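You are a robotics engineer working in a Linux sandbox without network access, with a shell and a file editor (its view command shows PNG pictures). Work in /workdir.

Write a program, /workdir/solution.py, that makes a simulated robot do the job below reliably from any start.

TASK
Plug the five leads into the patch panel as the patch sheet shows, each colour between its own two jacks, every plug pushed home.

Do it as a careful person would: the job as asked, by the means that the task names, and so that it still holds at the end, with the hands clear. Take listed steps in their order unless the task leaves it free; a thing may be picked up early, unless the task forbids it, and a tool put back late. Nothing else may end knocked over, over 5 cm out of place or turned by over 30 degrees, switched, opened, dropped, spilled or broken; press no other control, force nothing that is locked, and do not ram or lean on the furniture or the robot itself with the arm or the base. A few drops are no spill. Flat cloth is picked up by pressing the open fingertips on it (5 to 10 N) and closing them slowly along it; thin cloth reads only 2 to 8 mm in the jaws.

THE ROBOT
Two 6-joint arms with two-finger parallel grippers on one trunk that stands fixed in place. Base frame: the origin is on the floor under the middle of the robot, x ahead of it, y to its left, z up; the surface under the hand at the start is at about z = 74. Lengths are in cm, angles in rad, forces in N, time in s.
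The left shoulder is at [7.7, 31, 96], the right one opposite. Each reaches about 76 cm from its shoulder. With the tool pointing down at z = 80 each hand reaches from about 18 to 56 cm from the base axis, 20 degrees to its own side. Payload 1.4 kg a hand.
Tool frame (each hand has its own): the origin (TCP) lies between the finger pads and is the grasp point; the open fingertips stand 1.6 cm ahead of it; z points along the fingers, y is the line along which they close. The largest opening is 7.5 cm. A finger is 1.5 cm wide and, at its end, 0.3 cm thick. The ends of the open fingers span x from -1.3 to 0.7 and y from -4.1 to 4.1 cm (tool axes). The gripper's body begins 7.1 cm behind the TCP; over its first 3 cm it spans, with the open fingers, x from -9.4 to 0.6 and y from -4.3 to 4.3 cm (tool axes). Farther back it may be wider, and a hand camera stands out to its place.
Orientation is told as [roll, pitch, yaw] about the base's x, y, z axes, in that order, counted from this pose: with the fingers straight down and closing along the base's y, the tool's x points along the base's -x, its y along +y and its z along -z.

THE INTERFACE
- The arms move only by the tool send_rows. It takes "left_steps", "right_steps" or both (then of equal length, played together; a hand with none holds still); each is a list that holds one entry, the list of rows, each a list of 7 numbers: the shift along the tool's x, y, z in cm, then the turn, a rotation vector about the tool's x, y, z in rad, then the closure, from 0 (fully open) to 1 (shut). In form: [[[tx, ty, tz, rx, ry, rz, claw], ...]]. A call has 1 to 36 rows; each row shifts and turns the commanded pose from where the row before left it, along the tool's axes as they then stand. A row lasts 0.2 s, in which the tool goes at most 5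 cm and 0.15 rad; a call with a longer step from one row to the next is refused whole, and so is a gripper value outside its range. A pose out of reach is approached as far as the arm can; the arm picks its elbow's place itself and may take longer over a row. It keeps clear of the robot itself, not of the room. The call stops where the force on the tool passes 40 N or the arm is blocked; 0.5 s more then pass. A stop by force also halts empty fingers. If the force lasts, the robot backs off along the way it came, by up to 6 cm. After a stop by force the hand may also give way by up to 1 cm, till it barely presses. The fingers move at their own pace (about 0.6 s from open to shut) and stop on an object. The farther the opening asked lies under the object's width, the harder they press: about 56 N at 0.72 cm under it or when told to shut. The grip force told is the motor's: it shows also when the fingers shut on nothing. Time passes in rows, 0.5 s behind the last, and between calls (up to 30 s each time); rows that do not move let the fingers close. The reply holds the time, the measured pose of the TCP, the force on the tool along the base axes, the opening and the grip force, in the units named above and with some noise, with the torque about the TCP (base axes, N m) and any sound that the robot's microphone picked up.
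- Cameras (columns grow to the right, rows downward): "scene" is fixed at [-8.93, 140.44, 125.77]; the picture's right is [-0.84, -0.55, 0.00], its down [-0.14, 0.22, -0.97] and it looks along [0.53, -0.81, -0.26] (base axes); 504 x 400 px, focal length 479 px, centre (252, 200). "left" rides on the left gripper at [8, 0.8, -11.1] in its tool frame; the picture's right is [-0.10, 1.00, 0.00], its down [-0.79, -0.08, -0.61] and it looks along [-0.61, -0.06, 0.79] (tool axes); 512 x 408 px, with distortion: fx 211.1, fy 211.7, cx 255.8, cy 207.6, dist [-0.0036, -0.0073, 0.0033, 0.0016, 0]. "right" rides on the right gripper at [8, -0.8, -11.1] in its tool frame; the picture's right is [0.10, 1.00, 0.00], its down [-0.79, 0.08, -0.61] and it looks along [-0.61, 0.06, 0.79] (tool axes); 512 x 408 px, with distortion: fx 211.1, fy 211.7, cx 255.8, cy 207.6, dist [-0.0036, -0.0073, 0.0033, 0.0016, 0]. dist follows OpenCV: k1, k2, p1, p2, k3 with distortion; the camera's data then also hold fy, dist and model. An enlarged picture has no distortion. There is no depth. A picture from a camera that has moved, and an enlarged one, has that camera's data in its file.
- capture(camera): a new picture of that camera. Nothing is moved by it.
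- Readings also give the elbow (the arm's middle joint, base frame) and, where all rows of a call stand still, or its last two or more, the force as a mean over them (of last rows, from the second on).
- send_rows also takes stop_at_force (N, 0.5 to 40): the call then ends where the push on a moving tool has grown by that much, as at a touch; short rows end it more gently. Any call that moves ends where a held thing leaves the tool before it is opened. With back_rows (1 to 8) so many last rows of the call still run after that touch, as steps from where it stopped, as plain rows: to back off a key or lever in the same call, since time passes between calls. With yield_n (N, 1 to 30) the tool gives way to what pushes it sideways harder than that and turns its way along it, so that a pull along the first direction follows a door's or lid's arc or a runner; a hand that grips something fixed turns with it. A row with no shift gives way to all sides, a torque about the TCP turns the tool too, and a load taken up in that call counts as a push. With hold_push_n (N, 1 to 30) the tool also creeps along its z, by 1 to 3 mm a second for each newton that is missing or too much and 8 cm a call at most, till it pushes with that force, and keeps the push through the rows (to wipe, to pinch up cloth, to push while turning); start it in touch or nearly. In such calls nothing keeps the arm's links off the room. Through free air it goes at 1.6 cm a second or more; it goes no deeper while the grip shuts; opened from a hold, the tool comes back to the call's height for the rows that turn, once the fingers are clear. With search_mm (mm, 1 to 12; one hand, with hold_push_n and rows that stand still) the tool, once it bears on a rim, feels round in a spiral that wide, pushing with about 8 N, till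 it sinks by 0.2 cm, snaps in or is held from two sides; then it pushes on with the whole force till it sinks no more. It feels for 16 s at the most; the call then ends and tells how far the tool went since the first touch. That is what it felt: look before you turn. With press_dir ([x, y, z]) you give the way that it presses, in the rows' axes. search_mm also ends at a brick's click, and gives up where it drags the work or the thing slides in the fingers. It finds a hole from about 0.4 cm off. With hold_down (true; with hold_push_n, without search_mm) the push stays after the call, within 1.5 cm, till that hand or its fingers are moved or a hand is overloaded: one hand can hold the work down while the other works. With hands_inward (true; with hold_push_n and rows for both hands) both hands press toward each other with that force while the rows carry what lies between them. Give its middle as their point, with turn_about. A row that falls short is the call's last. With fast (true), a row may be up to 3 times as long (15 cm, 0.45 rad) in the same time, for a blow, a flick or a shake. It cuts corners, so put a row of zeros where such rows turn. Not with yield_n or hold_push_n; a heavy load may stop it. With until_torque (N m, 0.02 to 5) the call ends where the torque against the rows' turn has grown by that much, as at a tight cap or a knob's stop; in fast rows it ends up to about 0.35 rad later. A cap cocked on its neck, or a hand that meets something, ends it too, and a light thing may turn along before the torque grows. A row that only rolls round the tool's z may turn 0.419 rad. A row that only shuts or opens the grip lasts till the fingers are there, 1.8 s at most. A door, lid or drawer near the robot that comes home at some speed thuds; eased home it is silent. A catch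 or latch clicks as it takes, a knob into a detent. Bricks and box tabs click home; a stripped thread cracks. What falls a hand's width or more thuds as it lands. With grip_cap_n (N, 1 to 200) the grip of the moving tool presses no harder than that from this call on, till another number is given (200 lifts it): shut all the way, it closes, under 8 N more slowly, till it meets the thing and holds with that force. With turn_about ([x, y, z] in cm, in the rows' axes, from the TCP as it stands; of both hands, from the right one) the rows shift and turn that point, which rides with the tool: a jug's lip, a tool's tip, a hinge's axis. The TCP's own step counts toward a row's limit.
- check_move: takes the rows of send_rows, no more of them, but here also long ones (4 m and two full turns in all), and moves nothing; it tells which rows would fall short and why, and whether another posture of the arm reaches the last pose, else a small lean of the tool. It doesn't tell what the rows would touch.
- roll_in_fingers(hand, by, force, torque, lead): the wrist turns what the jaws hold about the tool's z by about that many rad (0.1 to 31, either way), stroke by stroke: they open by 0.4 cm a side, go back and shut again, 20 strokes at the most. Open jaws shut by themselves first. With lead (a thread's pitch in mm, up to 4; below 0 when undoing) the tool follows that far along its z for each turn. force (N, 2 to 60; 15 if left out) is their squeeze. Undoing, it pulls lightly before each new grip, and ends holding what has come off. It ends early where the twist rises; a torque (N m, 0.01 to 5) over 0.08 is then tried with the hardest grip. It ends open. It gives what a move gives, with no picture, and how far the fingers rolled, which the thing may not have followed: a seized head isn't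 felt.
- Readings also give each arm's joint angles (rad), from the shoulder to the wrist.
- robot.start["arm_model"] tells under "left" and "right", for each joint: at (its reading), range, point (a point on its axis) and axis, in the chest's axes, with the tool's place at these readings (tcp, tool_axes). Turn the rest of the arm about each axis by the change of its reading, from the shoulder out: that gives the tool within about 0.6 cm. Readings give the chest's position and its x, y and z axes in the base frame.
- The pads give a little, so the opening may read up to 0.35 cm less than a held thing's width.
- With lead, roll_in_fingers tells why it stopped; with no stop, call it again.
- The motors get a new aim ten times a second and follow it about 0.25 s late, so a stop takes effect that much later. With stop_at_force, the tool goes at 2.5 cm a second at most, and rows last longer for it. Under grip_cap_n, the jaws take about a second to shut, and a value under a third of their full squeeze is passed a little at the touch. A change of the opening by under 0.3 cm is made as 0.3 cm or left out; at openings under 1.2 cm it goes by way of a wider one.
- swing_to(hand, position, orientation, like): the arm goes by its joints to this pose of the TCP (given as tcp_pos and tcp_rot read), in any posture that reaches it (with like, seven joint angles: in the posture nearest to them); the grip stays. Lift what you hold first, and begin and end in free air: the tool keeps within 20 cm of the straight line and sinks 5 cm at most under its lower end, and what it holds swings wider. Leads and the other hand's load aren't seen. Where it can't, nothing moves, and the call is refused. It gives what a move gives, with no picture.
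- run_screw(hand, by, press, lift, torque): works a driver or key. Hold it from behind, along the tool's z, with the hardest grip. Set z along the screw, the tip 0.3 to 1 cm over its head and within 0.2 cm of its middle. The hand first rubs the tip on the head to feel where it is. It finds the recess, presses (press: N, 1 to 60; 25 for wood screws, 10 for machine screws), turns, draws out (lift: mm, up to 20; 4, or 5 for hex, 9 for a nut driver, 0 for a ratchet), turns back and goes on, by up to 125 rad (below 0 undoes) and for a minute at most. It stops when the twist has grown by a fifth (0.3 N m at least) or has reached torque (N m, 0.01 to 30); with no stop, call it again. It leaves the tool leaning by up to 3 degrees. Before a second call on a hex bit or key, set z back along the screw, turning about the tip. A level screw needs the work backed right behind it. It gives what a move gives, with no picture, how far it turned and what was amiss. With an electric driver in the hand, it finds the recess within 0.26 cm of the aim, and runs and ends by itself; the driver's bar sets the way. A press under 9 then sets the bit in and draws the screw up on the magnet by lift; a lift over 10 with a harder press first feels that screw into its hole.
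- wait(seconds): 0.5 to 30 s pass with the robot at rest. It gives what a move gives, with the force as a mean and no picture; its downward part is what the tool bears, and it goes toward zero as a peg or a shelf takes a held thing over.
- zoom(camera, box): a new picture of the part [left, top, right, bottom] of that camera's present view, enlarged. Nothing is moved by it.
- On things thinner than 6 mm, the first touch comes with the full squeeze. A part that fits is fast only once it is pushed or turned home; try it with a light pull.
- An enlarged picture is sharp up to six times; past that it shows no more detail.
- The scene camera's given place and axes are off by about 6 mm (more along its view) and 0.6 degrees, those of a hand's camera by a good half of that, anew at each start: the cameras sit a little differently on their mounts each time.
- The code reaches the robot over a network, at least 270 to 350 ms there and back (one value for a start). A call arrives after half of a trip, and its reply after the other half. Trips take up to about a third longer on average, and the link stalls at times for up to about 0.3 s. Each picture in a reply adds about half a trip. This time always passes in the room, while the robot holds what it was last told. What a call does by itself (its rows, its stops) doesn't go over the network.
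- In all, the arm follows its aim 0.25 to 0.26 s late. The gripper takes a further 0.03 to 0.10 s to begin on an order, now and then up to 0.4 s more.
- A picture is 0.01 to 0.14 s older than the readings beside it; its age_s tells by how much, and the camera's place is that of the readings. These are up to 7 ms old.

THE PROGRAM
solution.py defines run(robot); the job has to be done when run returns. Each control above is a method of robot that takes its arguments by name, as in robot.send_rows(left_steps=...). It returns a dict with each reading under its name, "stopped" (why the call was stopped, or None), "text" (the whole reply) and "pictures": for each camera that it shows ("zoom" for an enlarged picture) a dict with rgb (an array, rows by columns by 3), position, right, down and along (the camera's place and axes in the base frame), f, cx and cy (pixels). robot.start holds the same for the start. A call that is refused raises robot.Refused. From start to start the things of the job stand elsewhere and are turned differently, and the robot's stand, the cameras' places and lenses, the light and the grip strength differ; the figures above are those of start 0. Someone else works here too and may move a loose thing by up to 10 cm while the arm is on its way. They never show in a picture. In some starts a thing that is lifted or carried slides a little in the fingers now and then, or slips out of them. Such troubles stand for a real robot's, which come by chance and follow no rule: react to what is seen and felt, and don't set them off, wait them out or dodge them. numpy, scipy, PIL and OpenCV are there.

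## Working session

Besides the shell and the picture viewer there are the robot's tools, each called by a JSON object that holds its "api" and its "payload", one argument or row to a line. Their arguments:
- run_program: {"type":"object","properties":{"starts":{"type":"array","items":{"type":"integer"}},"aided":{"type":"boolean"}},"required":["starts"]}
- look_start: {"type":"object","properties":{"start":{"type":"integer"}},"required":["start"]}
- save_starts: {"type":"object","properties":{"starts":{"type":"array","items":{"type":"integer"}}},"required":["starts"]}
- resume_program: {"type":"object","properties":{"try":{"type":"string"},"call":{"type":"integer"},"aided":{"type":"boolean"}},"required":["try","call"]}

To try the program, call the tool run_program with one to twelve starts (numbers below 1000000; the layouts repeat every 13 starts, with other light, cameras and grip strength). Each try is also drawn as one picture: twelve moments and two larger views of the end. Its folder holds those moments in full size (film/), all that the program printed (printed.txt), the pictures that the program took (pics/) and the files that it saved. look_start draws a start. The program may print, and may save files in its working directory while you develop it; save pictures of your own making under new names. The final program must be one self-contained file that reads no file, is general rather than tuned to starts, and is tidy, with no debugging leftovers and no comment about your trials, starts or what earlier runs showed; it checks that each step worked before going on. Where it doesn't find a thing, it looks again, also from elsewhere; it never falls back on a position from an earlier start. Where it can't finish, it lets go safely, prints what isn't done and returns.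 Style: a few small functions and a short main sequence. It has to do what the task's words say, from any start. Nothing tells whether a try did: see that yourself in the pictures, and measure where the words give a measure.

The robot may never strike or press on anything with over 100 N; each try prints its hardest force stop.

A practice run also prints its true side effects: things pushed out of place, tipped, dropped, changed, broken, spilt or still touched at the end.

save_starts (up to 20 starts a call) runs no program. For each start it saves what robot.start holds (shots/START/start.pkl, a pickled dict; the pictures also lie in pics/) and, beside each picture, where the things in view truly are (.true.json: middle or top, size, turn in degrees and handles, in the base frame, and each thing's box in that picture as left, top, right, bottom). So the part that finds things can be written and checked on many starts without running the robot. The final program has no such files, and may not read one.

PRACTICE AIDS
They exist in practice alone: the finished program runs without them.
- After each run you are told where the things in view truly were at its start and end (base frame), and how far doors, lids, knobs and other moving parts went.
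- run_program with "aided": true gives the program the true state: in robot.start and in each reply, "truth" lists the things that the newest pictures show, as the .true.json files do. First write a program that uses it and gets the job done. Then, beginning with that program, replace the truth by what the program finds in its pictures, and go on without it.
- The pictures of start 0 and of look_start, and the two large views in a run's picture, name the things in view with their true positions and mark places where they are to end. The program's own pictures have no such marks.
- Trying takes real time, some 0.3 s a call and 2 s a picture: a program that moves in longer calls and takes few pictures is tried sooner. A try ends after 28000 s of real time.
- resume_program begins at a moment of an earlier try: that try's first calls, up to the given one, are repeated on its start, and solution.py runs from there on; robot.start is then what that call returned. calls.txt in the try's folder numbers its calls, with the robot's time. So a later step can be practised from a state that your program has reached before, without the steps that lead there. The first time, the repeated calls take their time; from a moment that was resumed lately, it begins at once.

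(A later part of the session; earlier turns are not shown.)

```bash
cd /workdir; cat > mont.py <<'EOF'
import sys
from PIL import Image, ImageDraw
def mont(files,out,cols=3,labels=True,scale=1.0):
    ims=[Image.open(f).convert('RGB') for f in files]
    if scale!=1: ims=[i.resize((int(i.width*scale),int(i.height*scale)),Image.LANCZOS) for i in ims]
    w=max(i.width for i in ims);h=max(i.height for i in ims)
    m=Image.new('RGB',(w*min(cols,len(ims)),h*((len(ims)+cols-1)//cols)))
    for k,i in enumerate(ims):
        m.paste(i,(w*(k%cols),h*(k//cols)))
        if labels: ImageDraw.Draw(m).text((w*(k%cols)+3,h*(k//cols)+3),files[k].split('/')[-1],fill=(0,255,255))
    m.save(out)
if __name__=='__main__':
    a=sys.argv[1:];cols=3;scale=1.0
    if a[0].startswith('-c'): cols=int(a[0][2:]);a=a[1:]
    if a[0].startswith('-s'): scale=float(a[0][2:]);a=a[1:]
    mont(a,'/workdir/tmp/m.png',cols,scale=scale)
EOF
cd runs/003_start2; python3 ../../mont.py sheet.png panel.png r1.png r1z.png r2.png r2z.png l1.png l1z.png s1.png
```

```text
(no output)
```

View /workdir/tmp/m.png

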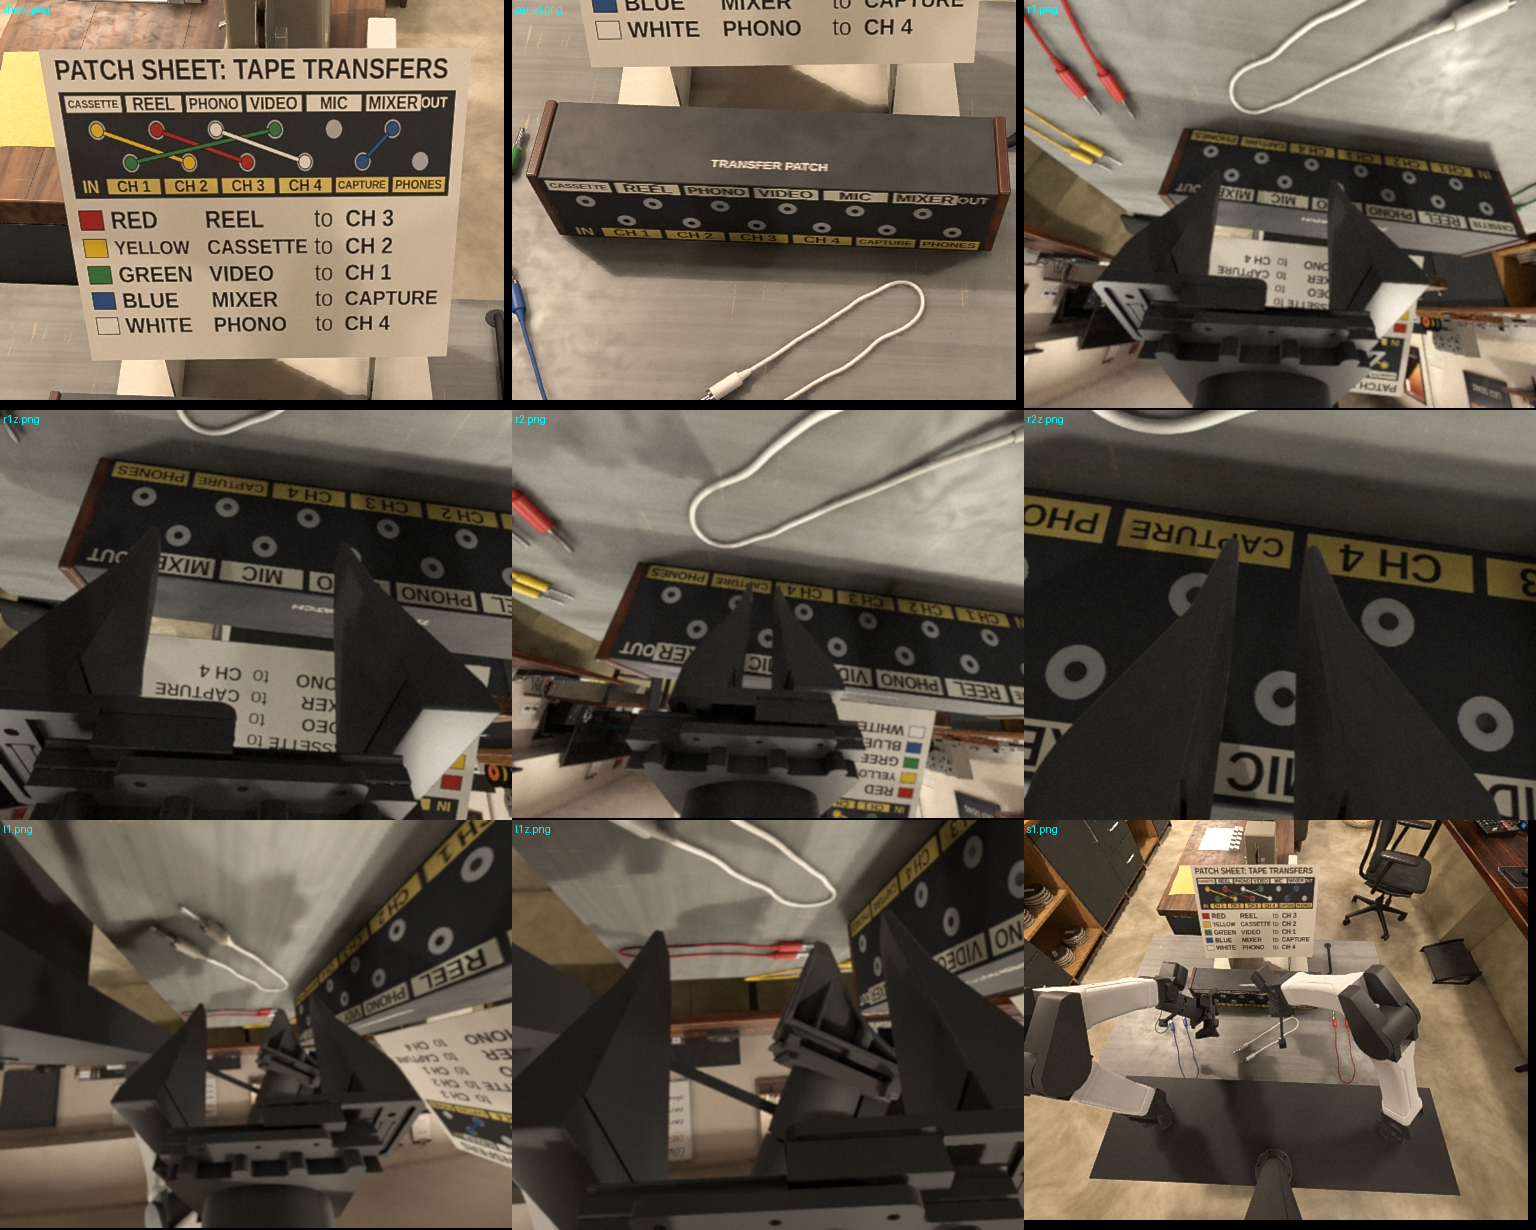

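```bash
cd /workdir; python3 -c "
from PIL import Image
im=Image.open('runs/003_start2/panel.png').crop((0,80,504,280)).resize((1512,600),Image.LANCZOS);im.save('tmp/a.png')
"; cat runs/003_start2/pics/002_zoom.json; grep -o "{'name': '[a-zA-Z ]*'" runs/003_start2/printed.txt | sort | uniq -c
```

```text
{"position": [2.14, 0.23, 148.25], "right": [0.034, -0.9994, 0.0], "down": [-0.88, -0.03, -0.474], "along": [0.4738, 0.0161, -0.8805], "f": 785.6, "cx": 331.2, "cy": 290.0, "age_s": 0.047}     12 {'name': 'blue jack plug'
      6 {'name': 'blue patch lead'
      6 {'name': 'green jack plug'
      6 {'name': 'green patch lead'
      6 {'name': 'patch sheet'
     12 {'name': 'red jack plug'
      6 {'name': 'red patch lead'
     12 {'name': 'white jack plug'
      6 {'name': 'white patch lead'
     12 {'name': 'yellow jack plug'
      6 {'name': 'yellow patch lead'
```

View /workdir/tmp/a.png

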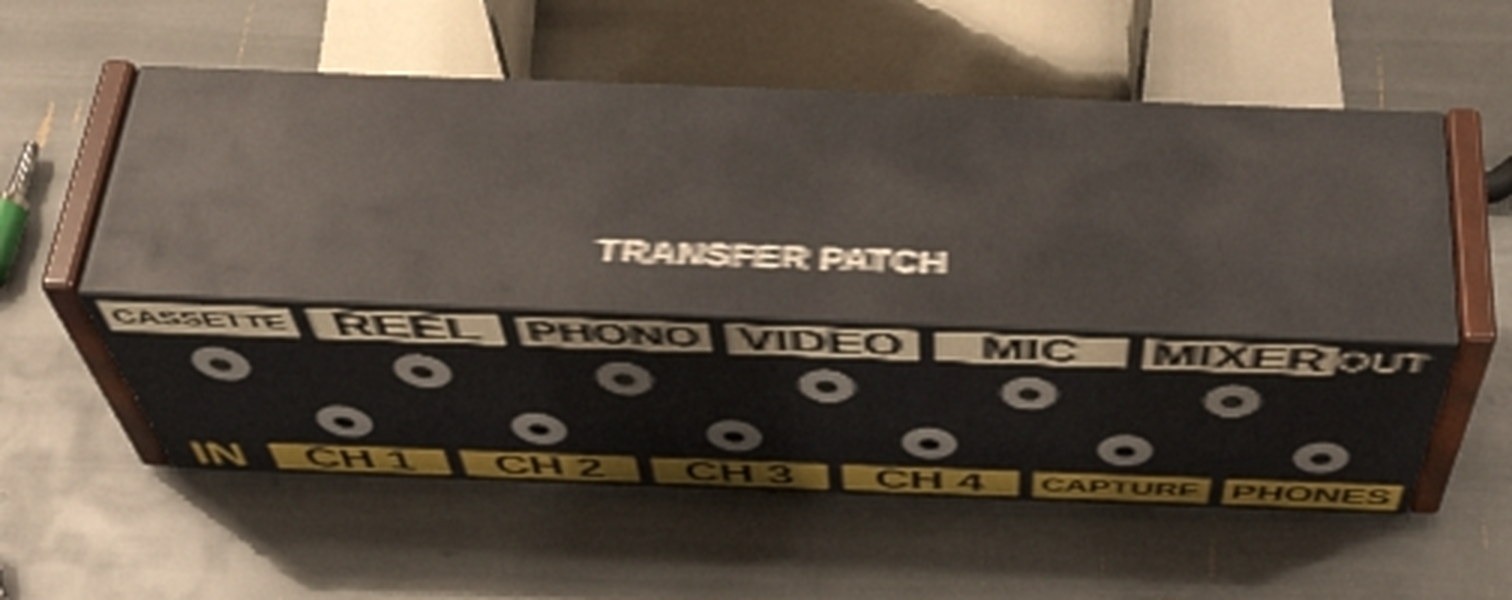

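```bash
cd /workdir; cat > tmp/t1.py <<'EOF'
import numpy as np, json
c=json.load(open('runs/003_start2/pics/002_zoom.json'))
P=np.array(c['position'])
def ray(u,v):
    u=u/3;v=v/3+80
    return np.array(c['along'])+np.array(c['right'])*(u-c['cx'])/c['f']+np.array(c['down'])*(v-c['cy'])/c['f']
def onz(u,v,z): d=ray(u,v);return P+d*(z-P[2])/d[2]
A=onz(168,468,74);B=onz(1408,512,74);print(A,B,np.linalg.norm(A-B))
e=(A-B)/np.linalg.norm(A-B);n=np.cross(e,[0,0,1]);print(np.degrees(np.arctan2(n[1],n[0])))
def onp(u,v): d=ray(u,v);q=P+d*((A-P)@n)/(d@n);return np.array([(q-(A+B)/2)@e,q[2]-74])
for p in [(221,364),(423,372),(625,379),(827,387),(1029,394),(1232,402),(344,421),(538,429),(734,436),(929,443),(1125,451),(1320,458),(82,293),(1456,344),(191,364),(251,364),(45,285),(1495,338),(98,301),(107,329),(298,337),(268,443),(279,470),(449,476)]: print(p,onp(*p).round(2))
print(onz(140,66,85),onz(82,293,85))
EOF
python3 tmp/t1.py; python3 - <<'EOF'
import pickle
for i in range(13):
    s=pickle.load(open(f'/workdir/shots/{i}/start.pkl','rb'))
    p=s['pictures']
    print(i,[(k,p[k]['rgb'].shape[:2],p[k]['f'],p[k]['cx'],p[k]['cy']) for k in p],p['left']['dist'], s.get('head pan, tilt'))
EOF
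```

```text
[47.88330612 32.47733672 74.        ] [ 47.53733154 -13.47349606  74.        ] 45.95213522328741
-0.4313851907619728
(221, 364) [18.96  6.98]
(423, 372) [11.97  6.92]
(625, 379) [4.97 6.92]
(827, 387) [-1.99  6.85]
(1029, 394) [-8.94  6.85]
(1232, 402) [-15.91   6.79]
(344, 421) [15.51  3.63]
(538, 429) [8.56 3.55]
(734, 436) [1.54 3.55]
(929, 443) [-5.42  3.54]
(1125, 451) [-12.4    3.46]
(1320, 458) [-19.33   3.45]
(82, 293) [22.47 10.87]
(1456, 344) [-22.9   10.63]
(191, 364) [20.03  6.92]
(251, 364) [17.9   7.04]
(45, 285) [23.57 11.24]
(1495, 338) [-24.1   11.04]
(98, 301) [22.08 10.44]
(107, 329) [22.31  8.84]
(298, 337) [15.82  8.76]
(268, 443) [18.69  1.98]
(279, 470) [18.79  0.14]
(449, 476) [12.45  0.14]
[57.55726909 31.99631575 85.        ] [47.78275838 31.90107542 85.        ]
0 [('scene', (400, 504), 478.8, 252.0, 200.0), ('right', (408, 512), 211.1, 255.8, 207.6), ('left', (408, 512), 211.1, 255.8, 207.6)] [-0.0036 -0.0073  0.0033  0.0016  0.    ] None
1 [('scene', (400, 504), 549.5, 252.0, 200.0), ('right', (408, 512), 211.1, 255.8, 207.6), ('left', (408, 512), 211.1, 255.8, 207.6)] [-0.0036 -0.0073  0.0033  0.0016  0.    ] None
2 [('scene', (400, 504), 218.2, 252.0, 200.0), ('right', (408, 512), 211.1, 255.8, 207.6), ('left', (408, 512), 211.1, 255.8, 207.6)] [-0.0036 -0.0073  0.0033  0.0016  0.    ] [0.035, 1.077]
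3 [('scene', (400, 504), 420.4, 252.0, 200.0), ('right', (408, 512), 211.1, 255.8, 207.6), ('left', (408, 512), 211.1, 255.8, 207.6)] [-0.0036 -0.0073  0.0033  0.0016  0.    ] None
4 [('scene', (400, 504), 341.2, 252.0, 200.0), ('right', (408, 512), 211.1, 255.8, 207.6), ('left', (408, 512), 211.1, 255.8, 207.6)] [-0.0036 -0.0073  0.0033  0.0016  0.    ] None
5 [('scene', (400, 504), 194.6, 252.0, 200.0), ('right', (408, 512), 211.1, 255.8, 207.6), ('left', (408, 512), 211.1, 255.8, 207.6)] [-0.0036 -0.0073  0.0033  0.0016  0.    ] [0.093, 1.026]
6 [('scene', (400, 504), 355.8, 252.0, 200.0), ('right', (408, 512), 211.1, 255.8, 207.6), ('left', (408, 512), 211.1, 255.8, 207.6)] [-0.0036 -0.0073  0.0033  0.0016  0.    ] None
7 [('scene', (400, 504), 214.0, 252.0, 200.0), ('right', (408, 512), 211.1, 255.8, 207.6), ('left', (408, 512), 211.1, 255.8, 207.6)] [-0.0036 -0.0073  0.0033  0.0016  0.    ] [0.037, 1.025]
8 [('scene', (400, 504), 438.0, 252.0, 200.0), ('right', (408, 512), 211.1, 255.8, 207.6), ('left', (408, 512), 211.1, 255.8, 207.6)] [-0.0036 -0.0073  0.0033  0.0016  0.    ] None
9 [('scene', (400, 504), 189.8, 252.0, 200.0), ('right', (408, 512), 211.1, 255.8, 207.6), ('left', (408, 512), 211.1, 255.8, 207.6)] [-0.0036 -0.0073  0.0033  0.0016  0.    ] [0.122, 1.056]
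10 [('scene', (400, 504), 200.4, 252.0, 200.0), ('right', (408, 512), 211.1, 255.8, 207.6), ('left', (408, 512), 211.1, 255.8, 207.6)] [-0.0036 -0.0073  0.0033  0.0016  0.    ] [0.005, 1.052]
11 [('scene', (400, 504), 427.4, 252.0, 200.0), ('right', (408, 512), 211.1, 255.8, 207.6), ('left', (408, 512), 211.1, 255.8, 207.6)] [-0.0036 -0.0073  0.0033  0.0016  0.    ] None
12 [('scene', (400, 504), 435.0, 252.0, 200.0), ('right', (408, 512), 211.1, 255.8, 207.6), ('left', (408, 512), 211.1, 255.8, 207.6)] [-0.0036 -0.0073  0.0033  0.0016  0.    ] None
```

```bash
cd /workdir; mkdir -p dev; cat > dev/base.py <<'EOF'
import numpy as np, time, pickle, cv2
from scipy.spatial.transform import Rotation as Rot
from PIL import Image
R0=np.diag([-1.,1,-1])
def rot(rpy): return Rot.from_euler('xyz',rpy).as_matrix()@R0
def mk(p,R):
    T=np.eye(4);T[:3,:3]=R;T[:3,3]=p;return T
def pose(r,h): return mk(r[h+'_tcp_pos'],rot(r[h+'_tcp_rot']))
def rows(T0,T1,claw,step=4.,turn=.14):
    rv=Rot.from_matrix(T0[:3,:3].T@T1[:3,:3]).as_rotvec();d=T1[:3,3]-T0[:3,3]
    n=int(max(1,np.ceil(np.linalg.norm(d)/step),np.ceil(np.linalg.norm(rv)/turn)))
    out=[];R=T0[:3,:3]
    for i in range(n):
        out.append([*map(float,R.T@d/n),*map(float,rv/n),float(claw)]);R=R@Rot.from_rotvec(rv/n).as_matrix()
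    return out
J=[0,1,3,4,5,6]
class Kin:
    def __init__(s,start,h):
        m=start['arm_model'][h];o=np.array(start['chest position'])
        s.at=np.array(m['at'])[J];s.rng=np.array(m['range'])[J];s.pt=np.array(m['point'])[J]+o;s.ax=np.array(m['axis'])[J]
        s.ax/=np.linalg.norm(s.ax,axis=1)[:,None]
        s.T=mk(np.array(m['tcp'])+o,Rot.from_matrix(np.array(m['tool_axes']).T).as_matrix())
    def fk(s,q):
        T=np.eye(4);A=[];P=[]
        for i in range(6):
            A.append(T[:3,:3]@s.ax[i]);P.append(T[:3,:3]@s.pt[i]+T[:3,3])
            R=cv2.Rodrigues(s.ax[i]*(q[i]-s.at[i]))[0];T=T@mk(s.pt[i]-R@s.pt[i],R)
        return T@s.T,np.array(A),np.array(P)
    def ik(s,T,q=None):
        q=s.at.copy() if q is None else q.copy()
        for it in range(60):
            F,A,P=s.fk(q)
            e=np.r_[T[:3,3]-F[:3,3],20*cv2.Rodrigues(T[:3,:3]@F[:3,:3].T)[0].ravel()]
            if np.linalg.norm(e)<.02: return q
            Jm=np.vstack([np.cross(A,F[:3,3]-P).T,20*A.T])
            d=np.linalg.solve(Jm.T@Jm+np.eye(6)*1.,Jm.T@e);q=np.clip(q+d/max(1,np.abs(d).max()/.4),s.rng[:,0],s.rng[:,1])
        return None
class Dev:
    def __init__(s,robot):
        s.robot=robot;s.r=robot.start;s.cmd={h:pose(s.r,h) for h in('left','right')};s.log=[];s.kin={h:Kin(s.r,h) for h in s.cmd};s.claw={h:0. for h in s.cmd}
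    def go(s,h,p,rpy,claw=None,**k):
        return s.goT(h,mk(p,rot(rpy)),claw,**k)
    def goT(s,h,T,claw=None,step=4.,**k):
        if claw is not None: s.claw[h]=claw
        rw=rows(s.cmd[h],T,s.claw[h],step)
        s.r=s.robot.send_rows(**{h+'_steps':[rw]},**k);s.cmd[h]=T
        if s.r['stopped']:
            print('STOP',s.r['stopped']);s.cmd[h]=pose(s.r,h)
        return s.r
    def snap(s,c,box=None,tag=''):
        r=s.robot.capture(camera=c) if box is None else s.robot.zoom(camera=c,box=[float(b) for b in box])
        p=r['pictures'][c if box is None else 'zoom']
        s.log.append(dict(cam=c,pic=p,r={k:v for k,v in s.r.items() if k not in('pictures',)},truth=r.get('truth'),tag=tag,cmd=dict(s.cmd)))
        if tag: Image.fromarray(p['rgb']).save(tag+'.png')
        return p
    def save(s): pickle.dump(dict(log=s.log,start=s.robot.start),open('log.pkl','wb'))
EOF
cat > dev/e2.py <<'EOF'
def run(robot):
    d=Dev(robot);rs=np.random.RandomState(1)
    park={'left':[22,50,100],'right':[22,-50,100]}
    for h in park: d.go(h,park[h],[0,0,0])
    for h in('left','right'):
        n=0
        d.go(h,[33,10,95],[0,-.4,0])
        while n<24:
            p=np.array([rs.uniform(26,38),rs.uniform(-12,34),rs.uniform(79,92)])
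            yaw=np.arctan2(8-p[1],60-p[0])*.5+rs.uniform(-.5,.5)
            rpy=[rs.uniform(-.2,.2),rs.uniform(-.6,-.2),yaw]
            q=d.kin[h].ik(mk(p,rot(rpy)))
            if q is None or q[2]<.5: continue
            n+=1
            d.go(h,p,rpy);robot.wait(seconds=.5) if 0 else None
            d.go(h,p,rpy)
            d.snap(h)
        d.go(h,[33,10,95],[0,-.4,0])
        d.go(h,park[h],[0,0,0])
    d.save()
EOF
cat dev/base.py dev/e2.py > solution.py
```

```text
(no output)
```

{"api": "run_program", "payload": {
  "starts": [2,0,7],
  "aided": true
}}

```text
start 2: the program ran to its end; ended at 189 s after 152 calls; force stops 0; side effects: none; picture: runs/004_start2/film.png
truly, at the start (base frame, cm): red patch lead middle [28.9, -23.9, 74.3]; red jack plug middle [43.1, -21.4, 74.7], turned -89.0 degrees; red jack plug middle [43.1, -26.2, 74.7], turned -89.0 degrees; yellow patch lead middle [46.0, -42.7, 74.2]; yellow jack plug middle [56.0, -32.3, 74.7], turned -53.0 degrees; yellow jack plug middle [58.9, -36.2, 74.7], turned -53.0 degrees; green patch lead middle [44.7, 43.8, 74.3]; green jack plug middle [59.0, 45.4, 74.7], turned -93.0 degrees; green jack plug middle [58.7, 40.6, 74.7], turned -93.0 degrees; blue patch lead middle [26.7, 32.4, 74.3]; blue jack plug middle [38.6, 40.5, 74.7], turned -65.0 degrees; blue jack plug middle [40.6, 36.2, 74.7], turned -65.0 degrees; white patch lead middle [36.9, 0.6, 74.3]; white jack plug middle [26.3, 10.3, 74.7], turned 38.0 degrees; white jack plug middle [30.0, 13.3, 74.7], turned 38.0 degrees
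truly, at the end (base frame, cm): red patch lead middle [28.9, -23.9, 74.3]; red jack plug middle [43.1, -21.4, 74.7], turned -89.0 degrees; red jack plug middle [43.1, -26.2, 74.7], turned -89.0 degrees; yellow patch lead middle [46.0, -42.7, 74.2]; yellow jack plug middle [56.0, -32.3, 74.7], turned -53.0 degrees; yellow jack plug middle [58.9, -36.2, 74.7], turned -53.0 degrees; green patch lead middle [44.7, 43.8, 74.3]; green jack plug middle [59.0, 45.4, 74.7], turned -93.0 degrees; green jack plug middle [58.7, 40.6, 74.7], turned -93.0 degrees; blue patch lead middle [26.7, 32.4, 74.3]; blue jack plug middle [38.6, 40.5, 74.7], turned -65.0 degrees; blue jack plug middle [40.6, 36.2, 74.7], turned -65.0 degrees; white patch lead middle [36.9, 0.6, 74.3]; white jack plug middle [26.3, 10.3, 74.7], turned 38.0 degrees; white jack plug middle [30.0, 13.3, 74.7], turned 38.0 degrees

start 0: the program ran to its end; ended at 187 s after 152 calls; force stops 0; side effects: none; picture: runs/004_start0/film.png
truly, at the start (base frame, cm): red patch lead middle [27.8, -30.3, 74.3]; red jack plug middle [42.0, -28.0, 74.7], turned -90.0 degrees; red jack plug middle [42.0, -32.8, 74.7], turned -90.0 degrees; yellow patch lead middle [42.5, -43.4, 74.3]; yellow jack plug middle [56.8, -44.6, 74.7], turned -104.0 degrees; yellow jack plug middle [55.7, -49.2, 74.7], turned -104.0 degrees; green patch lead middle [35.9, 40.5, 74.3]; green jack plug middle [49.7, 44.6, 74.7], turned -83.0 degrees; green jack plug middle [50.3, 39.9, 74.7], turned -83.0 degrees; blue patch lead middle [41.4, 30.6, 74.3]; blue jack plug middle [55.6, 32.9, 74.7], turned -90.0 degrees; blue jack plug middle [55.6, 28.1, 74.7], turned -90.0 degrees; white patch lead middle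 [30.4, -13.6, 74.3]; white jack plug middle [24.4, -0.5, 74.7], turned 15.0 degrees; white jack plug middle [29.0, 0.7, 74.7], turned 15.0 degrees
truly, at the end (base frame, cm): red patch lead middle [27.8, -30.3, 74.3]; red jack plug middle [42.0, -28.0, 74.7], turned -90.0 degrees; red jack plug middle [42.0, -32.8, 74.7], turned -90.0 degrees; yellow patch lead middle [42.5, -43.4, 74.3]; yellow jack plug middle [56.8, -44.6, 74.7], turned -104.0 degrees; yellow jack plug middle [55.7, -49.2, 74.7], turned -104.0 degrees; green patch lead middle [35.9, 40.5, 74.3]; green jack plug middle [49.7, 44.6, 74.7], turned -83.0 degrees; green jack plug middle [50.3, 39.9, 74.7], turned -83.0 degrees; blue patch lead middle [41.4, 30.6, 74.3]; blue jack plug middle [55.6, 32.9, 74.7], turned -90.0 degrees; blue jack plug middle [55.6, 28.1, 74.7], turned -90.0 degrees; white patch lead middle [30.4, -13.6, 74.3]; white jack plug middle [24.4, -0.5, 74.7], turned 15.0 degrees; white jack plug middle [29.0, 0.7, 74.7], turned 15.0 degrees

start 7: the program ran to its end; ended at 180 s after 152 calls; force stops 0; side effects: none; picture: runs/004_start7/film.png
truly, at the start (base frame, cm): red patch lead middle [42.6, -38.0, 74.3]; red jack plug middle [54.2, -29.4, 74.7], turned -63.0 degrees; red jack plug middle [56.4, -33.7, 74.7], turned -63.0 degrees; yellow patch lead middle [42.6, -49.1, 73.9]; yellow jack plug middle [54.2, -40.8, 74.7], turned -63.0 degrees; yellow jack plug middle [56.4, -45.1, 74.7], turned -63.0 degrees; green patch lead middle [42.7, 49.9, 74.3]; green jack plug middle [56.6, 46.2, 74.7], turned -114.0 degrees; green jack plug middle [54.6, 41.8, 74.7], turned -114.0 degrees; blue patch lead middle [26.6, 39.1, 74.3]; blue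 jack plug middle [40.7, 35.9, 74.7], turned -112.0 degrees; blue jack plug middle [38.8, 31.5, 74.7], turned -112.0 degrees; white patch lead middle [43.7, 9.0, 74.3]; white jack plug middle [38.3, 22.4, 74.7], turned 13.0 degrees; white jack plug middle [43.0, 23.4, 74.7], turned 13.0 degrees
truly, at the end (base frame, cm): red patch lead middle [42.6, -38.0, 74.3]; red jack plug middle [54.2, -29.4, 74.7], turned -63.0 degrees; red jack plug middle [56.4, -33.7, 74.7], turned -63.0 degrees; yellow patch lead middle [42.6, -49.1, 73.9]; yellow jack plug middle [54.2, -40.8, 74.7], turned -63.0 degrees; yellow jack plug middle [56.4, -45.1, 74.7], turned -63.0 degrees; green patch lead middle [42.7, 49.9, 74.3]; green jack plug middle [56.6, 46.2, 74.7], turned -114.0 degrees; green jack plug middle [54.6, 41.8, 74.7], turned -114.0 degrees; blue patch lead middle [26.6, 39.1, 74.3]; blue jack plug middle [40.7, 35.9, 74.7], turned -112.0 degrees; blue jack plug middle [38.8, 31.5, 74.7], turned -112.0 degrees; white patch lead middle [43.7, 9.0, 74.3]; white jack plug middle [38.3, 22.4, 74.7], turned 13.0 degrees; white jack plug middle [43.0, 23.4, 74.7], turned 13.0 degrees
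```

```bash
cd /workdir; ls runs/004_start0/pics | wc -l; python3 mont.py -c4 -s0.75 $(ls runs/004_start0/pics/*_left.png | sed -n 2,7p) $(ls runs/004_start7/pics/*_right.png | sed -n 2,7p)
```

```text
102
```

View /workdir/tmp/m.png

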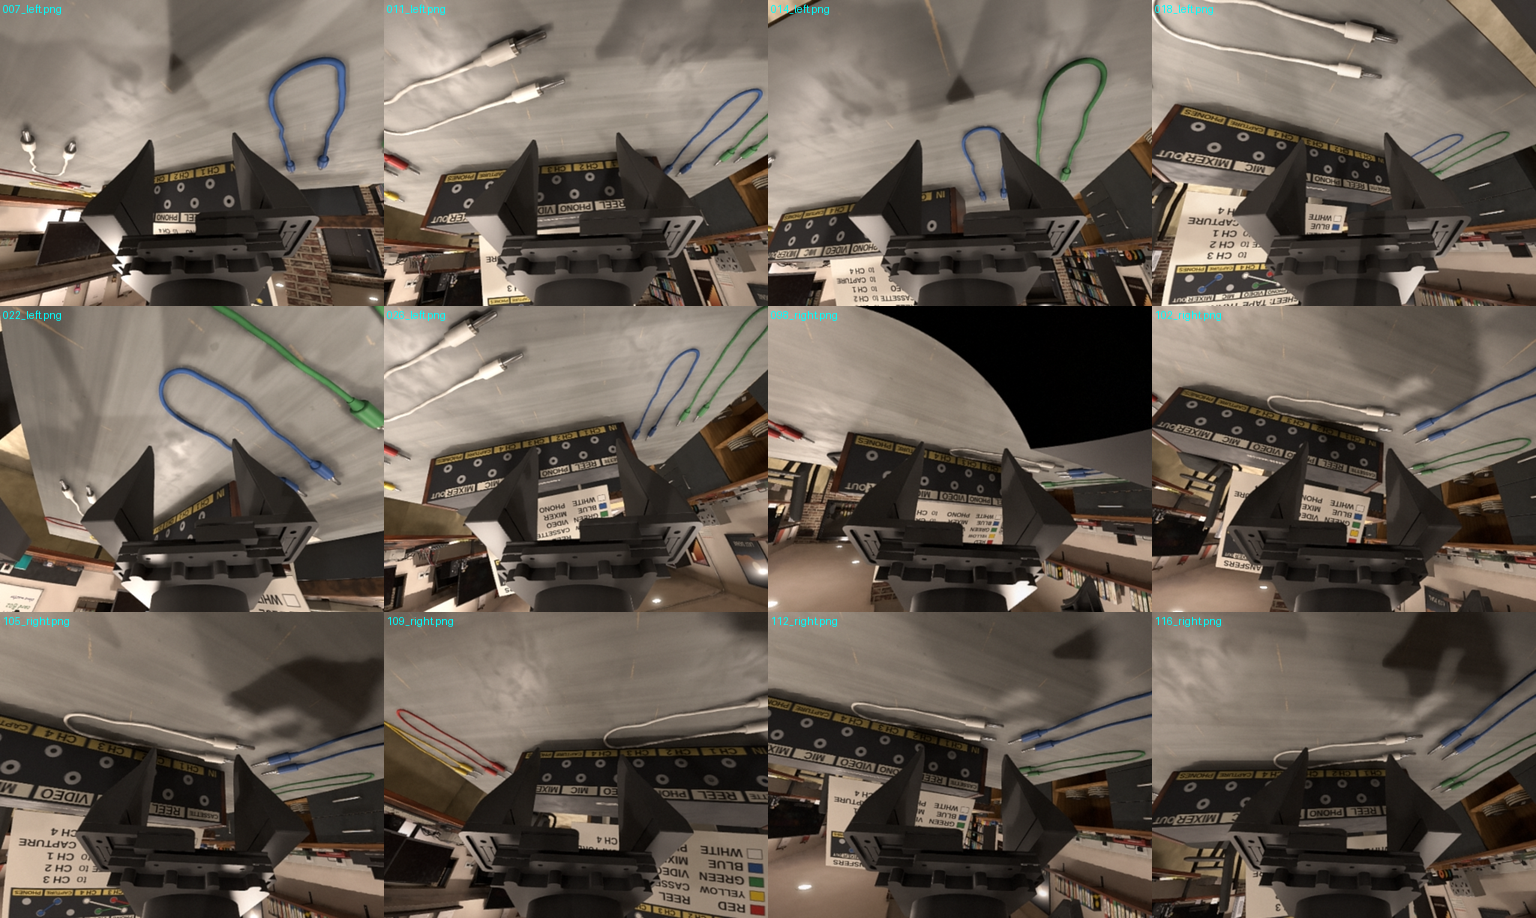

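```bash
cd /workdir; cat > dev/vis.py <<'EOF'
from scipy.optimize import least_squares
JACKS=np.array([[0,19.25-7*i,7.0] for i in range(6)]+[[0,15.75-7*i,3.6] for i in range(6)])
def camT(p):
    return mk(p['position'],Rot.from_matrix(np.array([p['right'],p['down'],p['along']]).T).as_matrix())
def intr(p):
    return np.array([[p['f'],0,p['cx']-.5],[0,p.get('fy',p['f']),p['cy']-.5],[0,0,1.]]),np.array(p.get('dist',np.zeros(5)),float)
def project(p,T,X):
    X=np.asarray(X,float);c=(X-T[:3,3])@T[:3,:3];K,D=intr(p)
    z=np.maximum(c[...,2],1e-3);x=np.clip(c[...,0]/z,-1.7,1.7);y=np.clip(c[...,1]/z,-1.7,1.7);r=x*x+y*y
    g=1+D[0]*r+D[1]*r*r
    u=x*g+2*D[2]*x*y+D[3]*(r+2*x*x);v=y*g+D[2]*(r+2*y*y)+2*D[3]*x*y
    return np.stack([u*K[0,0]+K[0,2],v*K[1,1]+K[1,2]],-1)
def rays(p,T,uv):
    K,D=intr(p);n=cv2.undistortPoints(np.asarray(uv,float).reshape(-1,1,2),K,D).reshape(-1,2)
    return np.c_[n,np.ones(len(n))]@T[:3,:3].T
def warp(p,T,o,a,b,na,nb):
    X=o+np.arange(nb)[:,None,None]*b+np.arange(na)[None,:,None]*a
    uv=project(p,T,X).astype(np.float32)
    return cv2.remap(p['rgb'],uv[...,0],uv[...,1],cv2.INTER_LINEAR,borderValue=0),X
def ring_cands(p,T,P,res=.1,th=.65):
    o=P[:3,3]+32*P[:3,1]+20*P[:3,2]
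    im,X=warp(p,T,o,-res*P[:3,1],-res*P[:3,2],int(64/res),int(28/res))
    g=im.astype(np.float32).mean(2)
    n=int(1.5/res);yy,xx=np.mgrid[-n:n+1,-n:n+1];r=np.hypot(xx,yy)*res
    t=cv2.GaussianBlur(((r<1.0)&(r>.35)).astype(np.float32),(0,0),.12/res)
    m=cv2.matchTemplate(g,t,cv2.TM_CCOEFF_NORMED)
    pk=(m==cv2.dilate(m,np.ones((n,n))))&(m>th)
    out=[]
    for y,x in zip(*np.nonzero(pk)):
        if not(0<y<m.shape[0]-1 and 0<x<m.shape[1]-1):continue
        dx=(m[y,x+1]-m[y,x-1])/(2*(2*m[y,x]-m[y,x+1]-m[y,x-1])+1e-9);dy=(m[y+1,x]-m[y-1,x])/(2*(2*m[y,x]-m[y+1,x]-m[y-1,x])+1e-9)
        out.append([*(o-res*P[:3,1]*(x+dx+n)-res*P[:3,2]*(y+dy+n)),m[y,x]])
    return np.array(out).reshape(-1,4),im
def perturb(T,v):
    return mk(T[:3,3]+v[:3],cv2.Rodrigues(np.array(v[3:6]))[0]@T[:3,:3])
def xf(T,X): return np.asarray(X)@T[:3,:3].T+T[:3,3]
EOF
cat > tmp/t2.py <<'EOF'
exec(open('dev/base.py').read());exec(open('dev/vis.py').read())
import sys
L=pickle.load(open(f'runs/{sys.argv[1]}/log.pkl','rb'))
P=mk([float(sys.argv[2]),float(sys.argv[3]),74],np.eye(3))
ims=[]
for e in L['log'][::4]:
    p=e['pic'];T=camT(p);c,im=ring_cands(p,T,P)
    for q in c: cv2.circle(im,(int((P[1,3]+32-q[1])*10),int((94-q[2])*10)),12,(255,0,0),1)
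    for q in xf(P,JACKS): cv2.circle(im,(int((P[1,3]+32-q[1])*10),int((94-q[2])*10)),2,(0,255,0),-1)
    ims.append(im)
Image.fromarray(np.vstack([np.hstack(ims[i:i+3]) for i in range(0,12,3)])).resize((1536,896)).save('tmp/a.png')
EOF
python3 tmp/t2.py 004_start2 47.7 9.3
```

```text
(no output)
```

View /workdir/tmp/a.png

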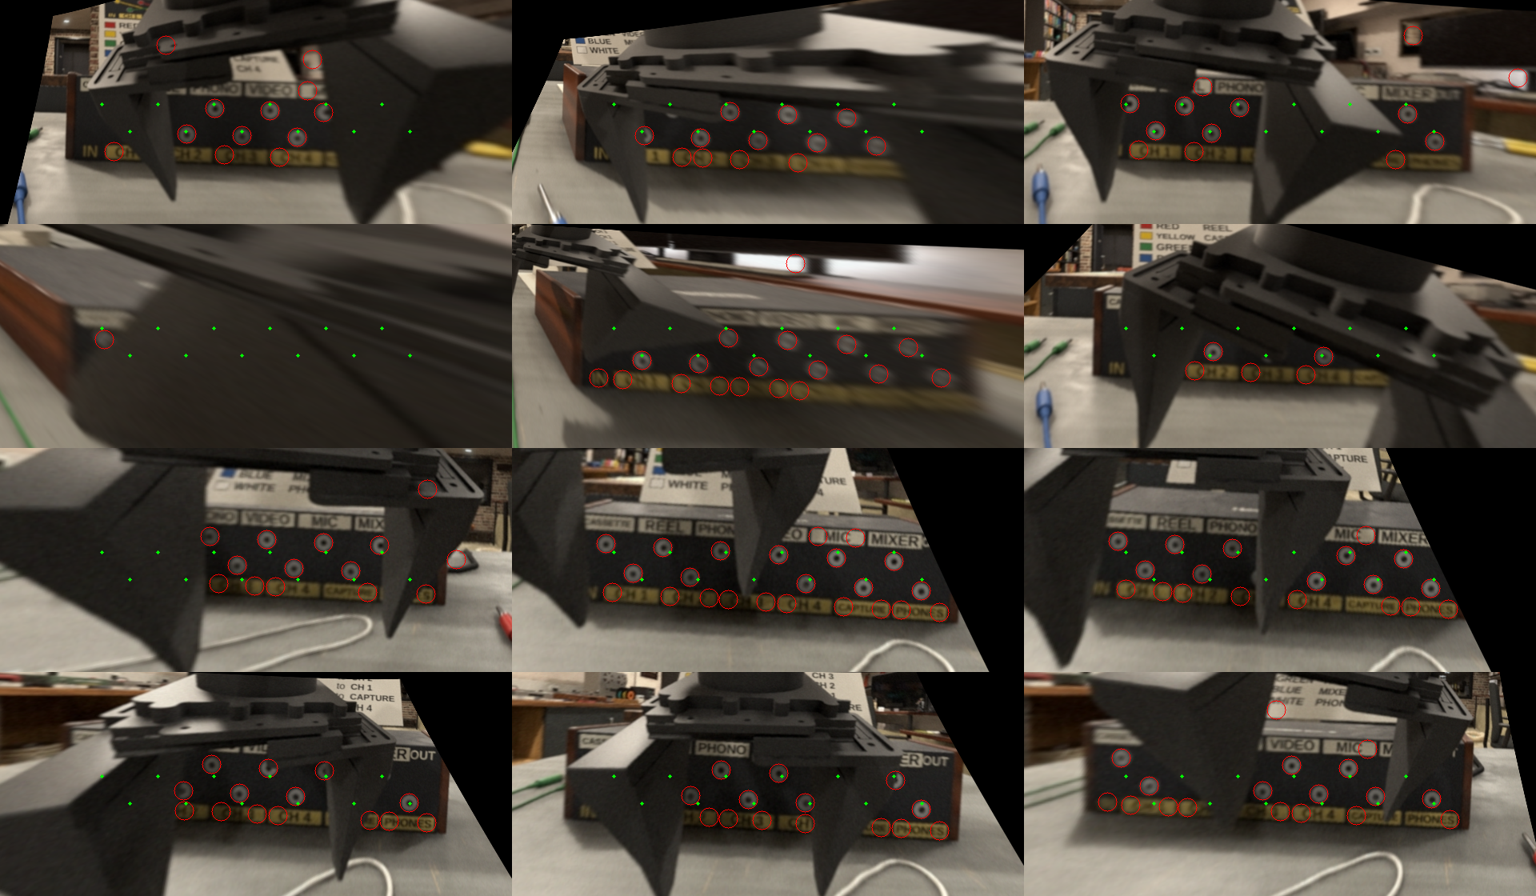

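```bash
cd /workdir; sed -i 's/g=im.astype(np.float32).mean(2)/g=im.astype(np.float32)[...,2]/; s/th=.65/th=.75/' dev/vis.py; cat > tmp/t3.py <<'EOF'
exec(open('dev/base.py').read());exec(open('dev/vis.py').read())
import sys
np.set_printoptions(precision=2,suppress=True,linewidth=200)
L=pickle.load(open(f'runs/{sys.argv[1]}/log.pkl','rb'))
P0=np.array([float(a) for a in sys.argv[2:5]])
def PP(v): return mk([v[0],v[1],74],Rot.from_euler('z',v[2]).as_matrix())
kin={h:Kin(L['start'],h) for h in('left','right')}
V=[]
for e in L['log']:
    p=e['pic'];h=e['cam'];T=camT(p);c,im=ring_cands(p,T,PP(P0))
    q=np.array(e['r'][h+'_joint angles'])[J];F,A,Pt=kin[h].fk(q);Tt=pose(e['r'],h)
    V.append(dict(p=p,h=h,T=T,uv=project(p,T,c[:,:3]),A=A,Pt=Pt,Tt=Tt,q=q,fkerr=F[:3,3]-Tt[:3,3],M=np.linalg.inv(Tt)@T,cmd=e['cmd'][h]))
print('fk err',np.abs([v['fkerr'] for v in V]).max(0))
for h in kin:
    print(h,'cmd err',np.mean([v['Tt'][:3,3]-v['cmd'][:3,3] for v in V if v['h']==h],0),np.std([v['Tt'][:3,3]-v['cmd'][:3,3] for v in V if v['h']==h],0))
    print(np.mean([v['M'] for v in V if v['h']==h],0).round(4).tolist())
def grav(v):
    c=v['Tt'][:3,3]-10*v['Tt'][:3,2];return np.einsum('ij,ij->i',v['A'],np.cross(c-v['Pt'],[0,0,-1]))/30
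def true(v,x):
    x=x[6:24] if v['h']=='left' else x[24:42]
    dq=x[:6]+x[12:18]*grav(v);T=np.eye(4)
    for i in range(6):
        R=cv2.Rodrigues(v['A'][i]*dq[i])[0];T=T@mk(v['Pt'][i]-R@v['Pt'][i],R)
    return T@v['T']@mk(x[6:9],cv2.Rodrigues(x[9:12])[0]),T@v['Tt']
def jacks(x):
    Jk=JACKS.copy();Jk[:6,2]+=x[3];Jk[6:,2]+=x[4];Jk[:,1]*=1+x[5];return xf(PP(x),Jk)
x=np.zeros(42);x[:3]=P0
sig=np.r_[50,50,1,.3,.3,.01,np.tile(np.r_[[.02,.02,.02,.05,.05,.05],[.3]*3,[.01]*3,[.02]*6],2)]
x0=x.copy()
for gate in(2.2,2,1.5,1,.6,.6):
    pairs=[]
    for v in V:
        if len(v['uv'])==0: pairs.append(([],[]));continue
        T=true(v,x)[0];X=jacks(x);d=rays(v['p'],T,v['uv']);n=PP(x)[:3,0];Q=T[:3,3]+d*(((X[0]-T[:3,3])@n)/(d@n))[:,None]
        D=np.linalg.norm(Q[:,None]-X[None],axis=2);i=[k for k in range(12) if D[:,k].min()<gate];pairs.append((i,D[:,i].argmin(0)))
    def res(x):
        X=jacks(x)
        return np.concatenate([(project(v['p'],true(v,x)[0],X[i])-v['uv'][j]).ravel()/.5 for v,(i,j) in zip(V,pairs) if len(i)]+[(x-x0)/sig])
    s=least_squares(res,x,loss='soft_l1',x_scale=sig,max_nfev=15);x=s.x
    print(gate,sum(len(i) for i,j in pairs),'med px',np.median(np.abs(s.fun[:-42]))*.5,np.percentile(np.abs(s.fun[:-42]),90)*.5)
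print('panel',x[:2],np.degrees(x[2]),x[3:6]*[1,1,100])
for h,y in(('left',x[6:24]),('right',x[24:42])):
    print(h,'dq deg',np.degrees(y[:6]),'cam',y[6:9],np.degrees(y[9:12]),'grav',np.degrees(y[12:]))
    E=np.array([np.r_[true(v,x)[1][:3,3]-v['Tt'][:3,3],np.degrees(cv2.Rodrigues(v['Tt'][:3,:3].T@true(v,x)[1][:3,:3])[0].ravel())] for v in V if v['h']==h])
    print(' tcp err mean',E.mean(0),'std',E.std(0))
if len(sys.argv)>5:
  for v,(i,j) in zip(V,pairs):
    if len(i): r=project(v['p'],true(v,x)[0],jacks(x)[i])-v['uv'][j];print(v['h'],len(i),r.mean(0),r.std(0))
EOF
python3 tmp/t3.py 004_start2 47.7 9.3 0 v; cat > tmp/t4.py <<'EOF'
exec(open('dev/base.py').read());exec(open('dev/vis.py').read())
ims=[]
for s in range(13):
    S=pickle.load(open(f'shots/{s}/start.pkl','rb'))
    p=S['pictures']['scene'];im,X=warp(p,camT(p),np.array([85,70,74.]),np.array([0,-.4,0]),np.array([-.4,0,0]),350,200);im=im.copy()
    for x in range(10,90,10): cv2.line(im,(0,int((85-x)/.4)),(350,int((85-x)/.4)),(0,255,255),1) if x in(20,50) else 0
    for y in (-50,0,50): cv2.line(im,(int((70-y)/.4),0),(int((70-y)/.4),200),(0,255,255),1)
    ims.append(im)
ims+= [ims[0]*0]*3
Image.fromarray(np.vstack([np.hstack(ims[i:i+4]) for i in range(0,16,4)])).save('tmp/a.png')
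EOF
python3 tmp/t4.py
```

```text
fk err [0.06 0.06 0.06]
left cmd err [ 6.48 16.49  3.22] [ 7.78 11.94  3.63]
[[-0.0983, -0.7864, -0.6098, 8.1144], [0.9952, -0.0778, -0.0601, 0.8153], [-0.0002, -0.6128, 0.7903, -11.0165], [0.0, 0.0, 0.0, 1.0]]
right cmd err [0.13 0.19 0.14] [0.21 0.18 0.39]
[[0.0969, -0.7866, -0.6099, 8.1235], [0.9953, 0.0769, 0.0589, -0.8125], [0.0006, -0.6127, 0.7903, -11.079], [0.0, 0.0, 0.0, 1.0]]
2.2 300 med px 0.33197020701972235 0.9636334100374826
2 328 med px 0.28578835991066853 0.7946495392461941
1.5 328 med px 0.28578835991066853 0.7946495392461941
1 328 med px 0.28578835991066853 0.7946495392461941
0.6 328 med px 0.28578835991066853 0.7946495392461941
0.6 328 med px 0.28578835991066853 0.7946495392461941
panel [47.42  7.81] -1.1589475459915768 [-0.24 -0.22  0.37]
left dq deg [ 0.52  0.07  0.46 -0.54 -2.45  0.62] cam [-0.08  0.47 -0.36] [0.23 0.36 0.08] grav [-0.    0.41 -0.16 -0.34  0.37  0.46]
 tcp err mean [-0.09 -0.94 -0.48  1.85 -0.67 -0.15] std [0.49 0.16 0.18 0.88 1.52 0.07]
right dq deg [-0.92  0.24  0.47  2.79  0.73  0.07] cam [0.13 0.33 0.28] [-0.18  0.16  0.18] grav [-0.    0.33 -0.25  0.36  3.15  1.81]
 tcp err mean [-0.13 -1.69 -0.73  3.28  2.01  0.14] std [0.31 0.11 0.15 0.58 0.68 0.46]
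left 6 [-0.56 -0.04] [0.37 0.12]
left 6 [ 0.11 -0.38] [0.3  0.08]
left 6 [0.06 0.19] [0.18 0.4 ]
left 9 [-0.03  0.04] [0.15 0.16]
left 7 [-0.28 -0.03] [0.21 0.27]
left 9 [-0.16  0.07] [0.1  0.12]
left 6 [-0.68  0.2 ] [0.25 0.24]
left 7 [0.69 0.07] [0.38 0.14]
left 7 [0.93 0.03] [0.38 0.13]
left 8 [-0.02 -0.35] [0.12 0.17]
left 6 [-0.08  0.27] [0.19 0.13]
left 12 [-0.06 -0.09] [0.25 0.16]
left 8 [-0.17 -0.15] [0.16 0.19]
left 4 [-1.05  0.67] [0.4  0.16]
left 9 [0.47 0.06] [0.32 0.16]
left 11 [ 0.26 -0.01] [0.17 0.11]
left 8 [0.34 0.02] [0.21 0.11]
left 2 [ 0.05 -0.05] [0.   0.22]
left 9 [-0.27 -0.05] [0.24 0.13]
right 7 [0.43 0.02] [0.21 0.06]
right 10 [-0.53  0.13] [0.17 0.15]
right 7 [ 0.39 -0.41] [0.05 0.1 ]
right 8 [ 0.51 -0.1 ] [0.28 0.16]
right 11 [-0.35  0.19] [0.15 0.13]
right 6 [ 0.39 -0.29] [0.3  0.12]
right 5 [0.19 0.03] [0.4 0.5]
right 10 [ 0.3  -0.35] [0.32 0.26]
right 10 [ 0.7  -0.13] [0.28 0.12]
right 9 [ 0.06 -0.16] [0.17 0.12]
right 7 [-0.89 -0.01] [0.18 0.09]
right 6 [-0.69  0.64] [0.19 0.07]
right 7 [ 0.74 -0.14] [0.27 0.21]
right 10 [ 0.64 -0.38] [0.18 0.11]
right 8 [-1.12  0.74] [0.23 0.1 ]
right 7 [-1.38 -0.07] [0.27 0.18]
right 6 [-0.33  0.29] [0.4  0.08]
right 6 [-1.2  -0.17] [0.15 0.19]
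right 9 [-0.75  0.57] [0.29 0.06]
right 8 [-0.09 -0.11] [0.19 0.14]
right 8 [0.62 0.52] [0.15 0.2 ]
right 9 [-0.48  0.24] [0.3  0.15]
right 5 [-0.17  0.31] [0.29 0.1 ]
right 9 [ 0.72 -0.67] [0.17 0.08]
```

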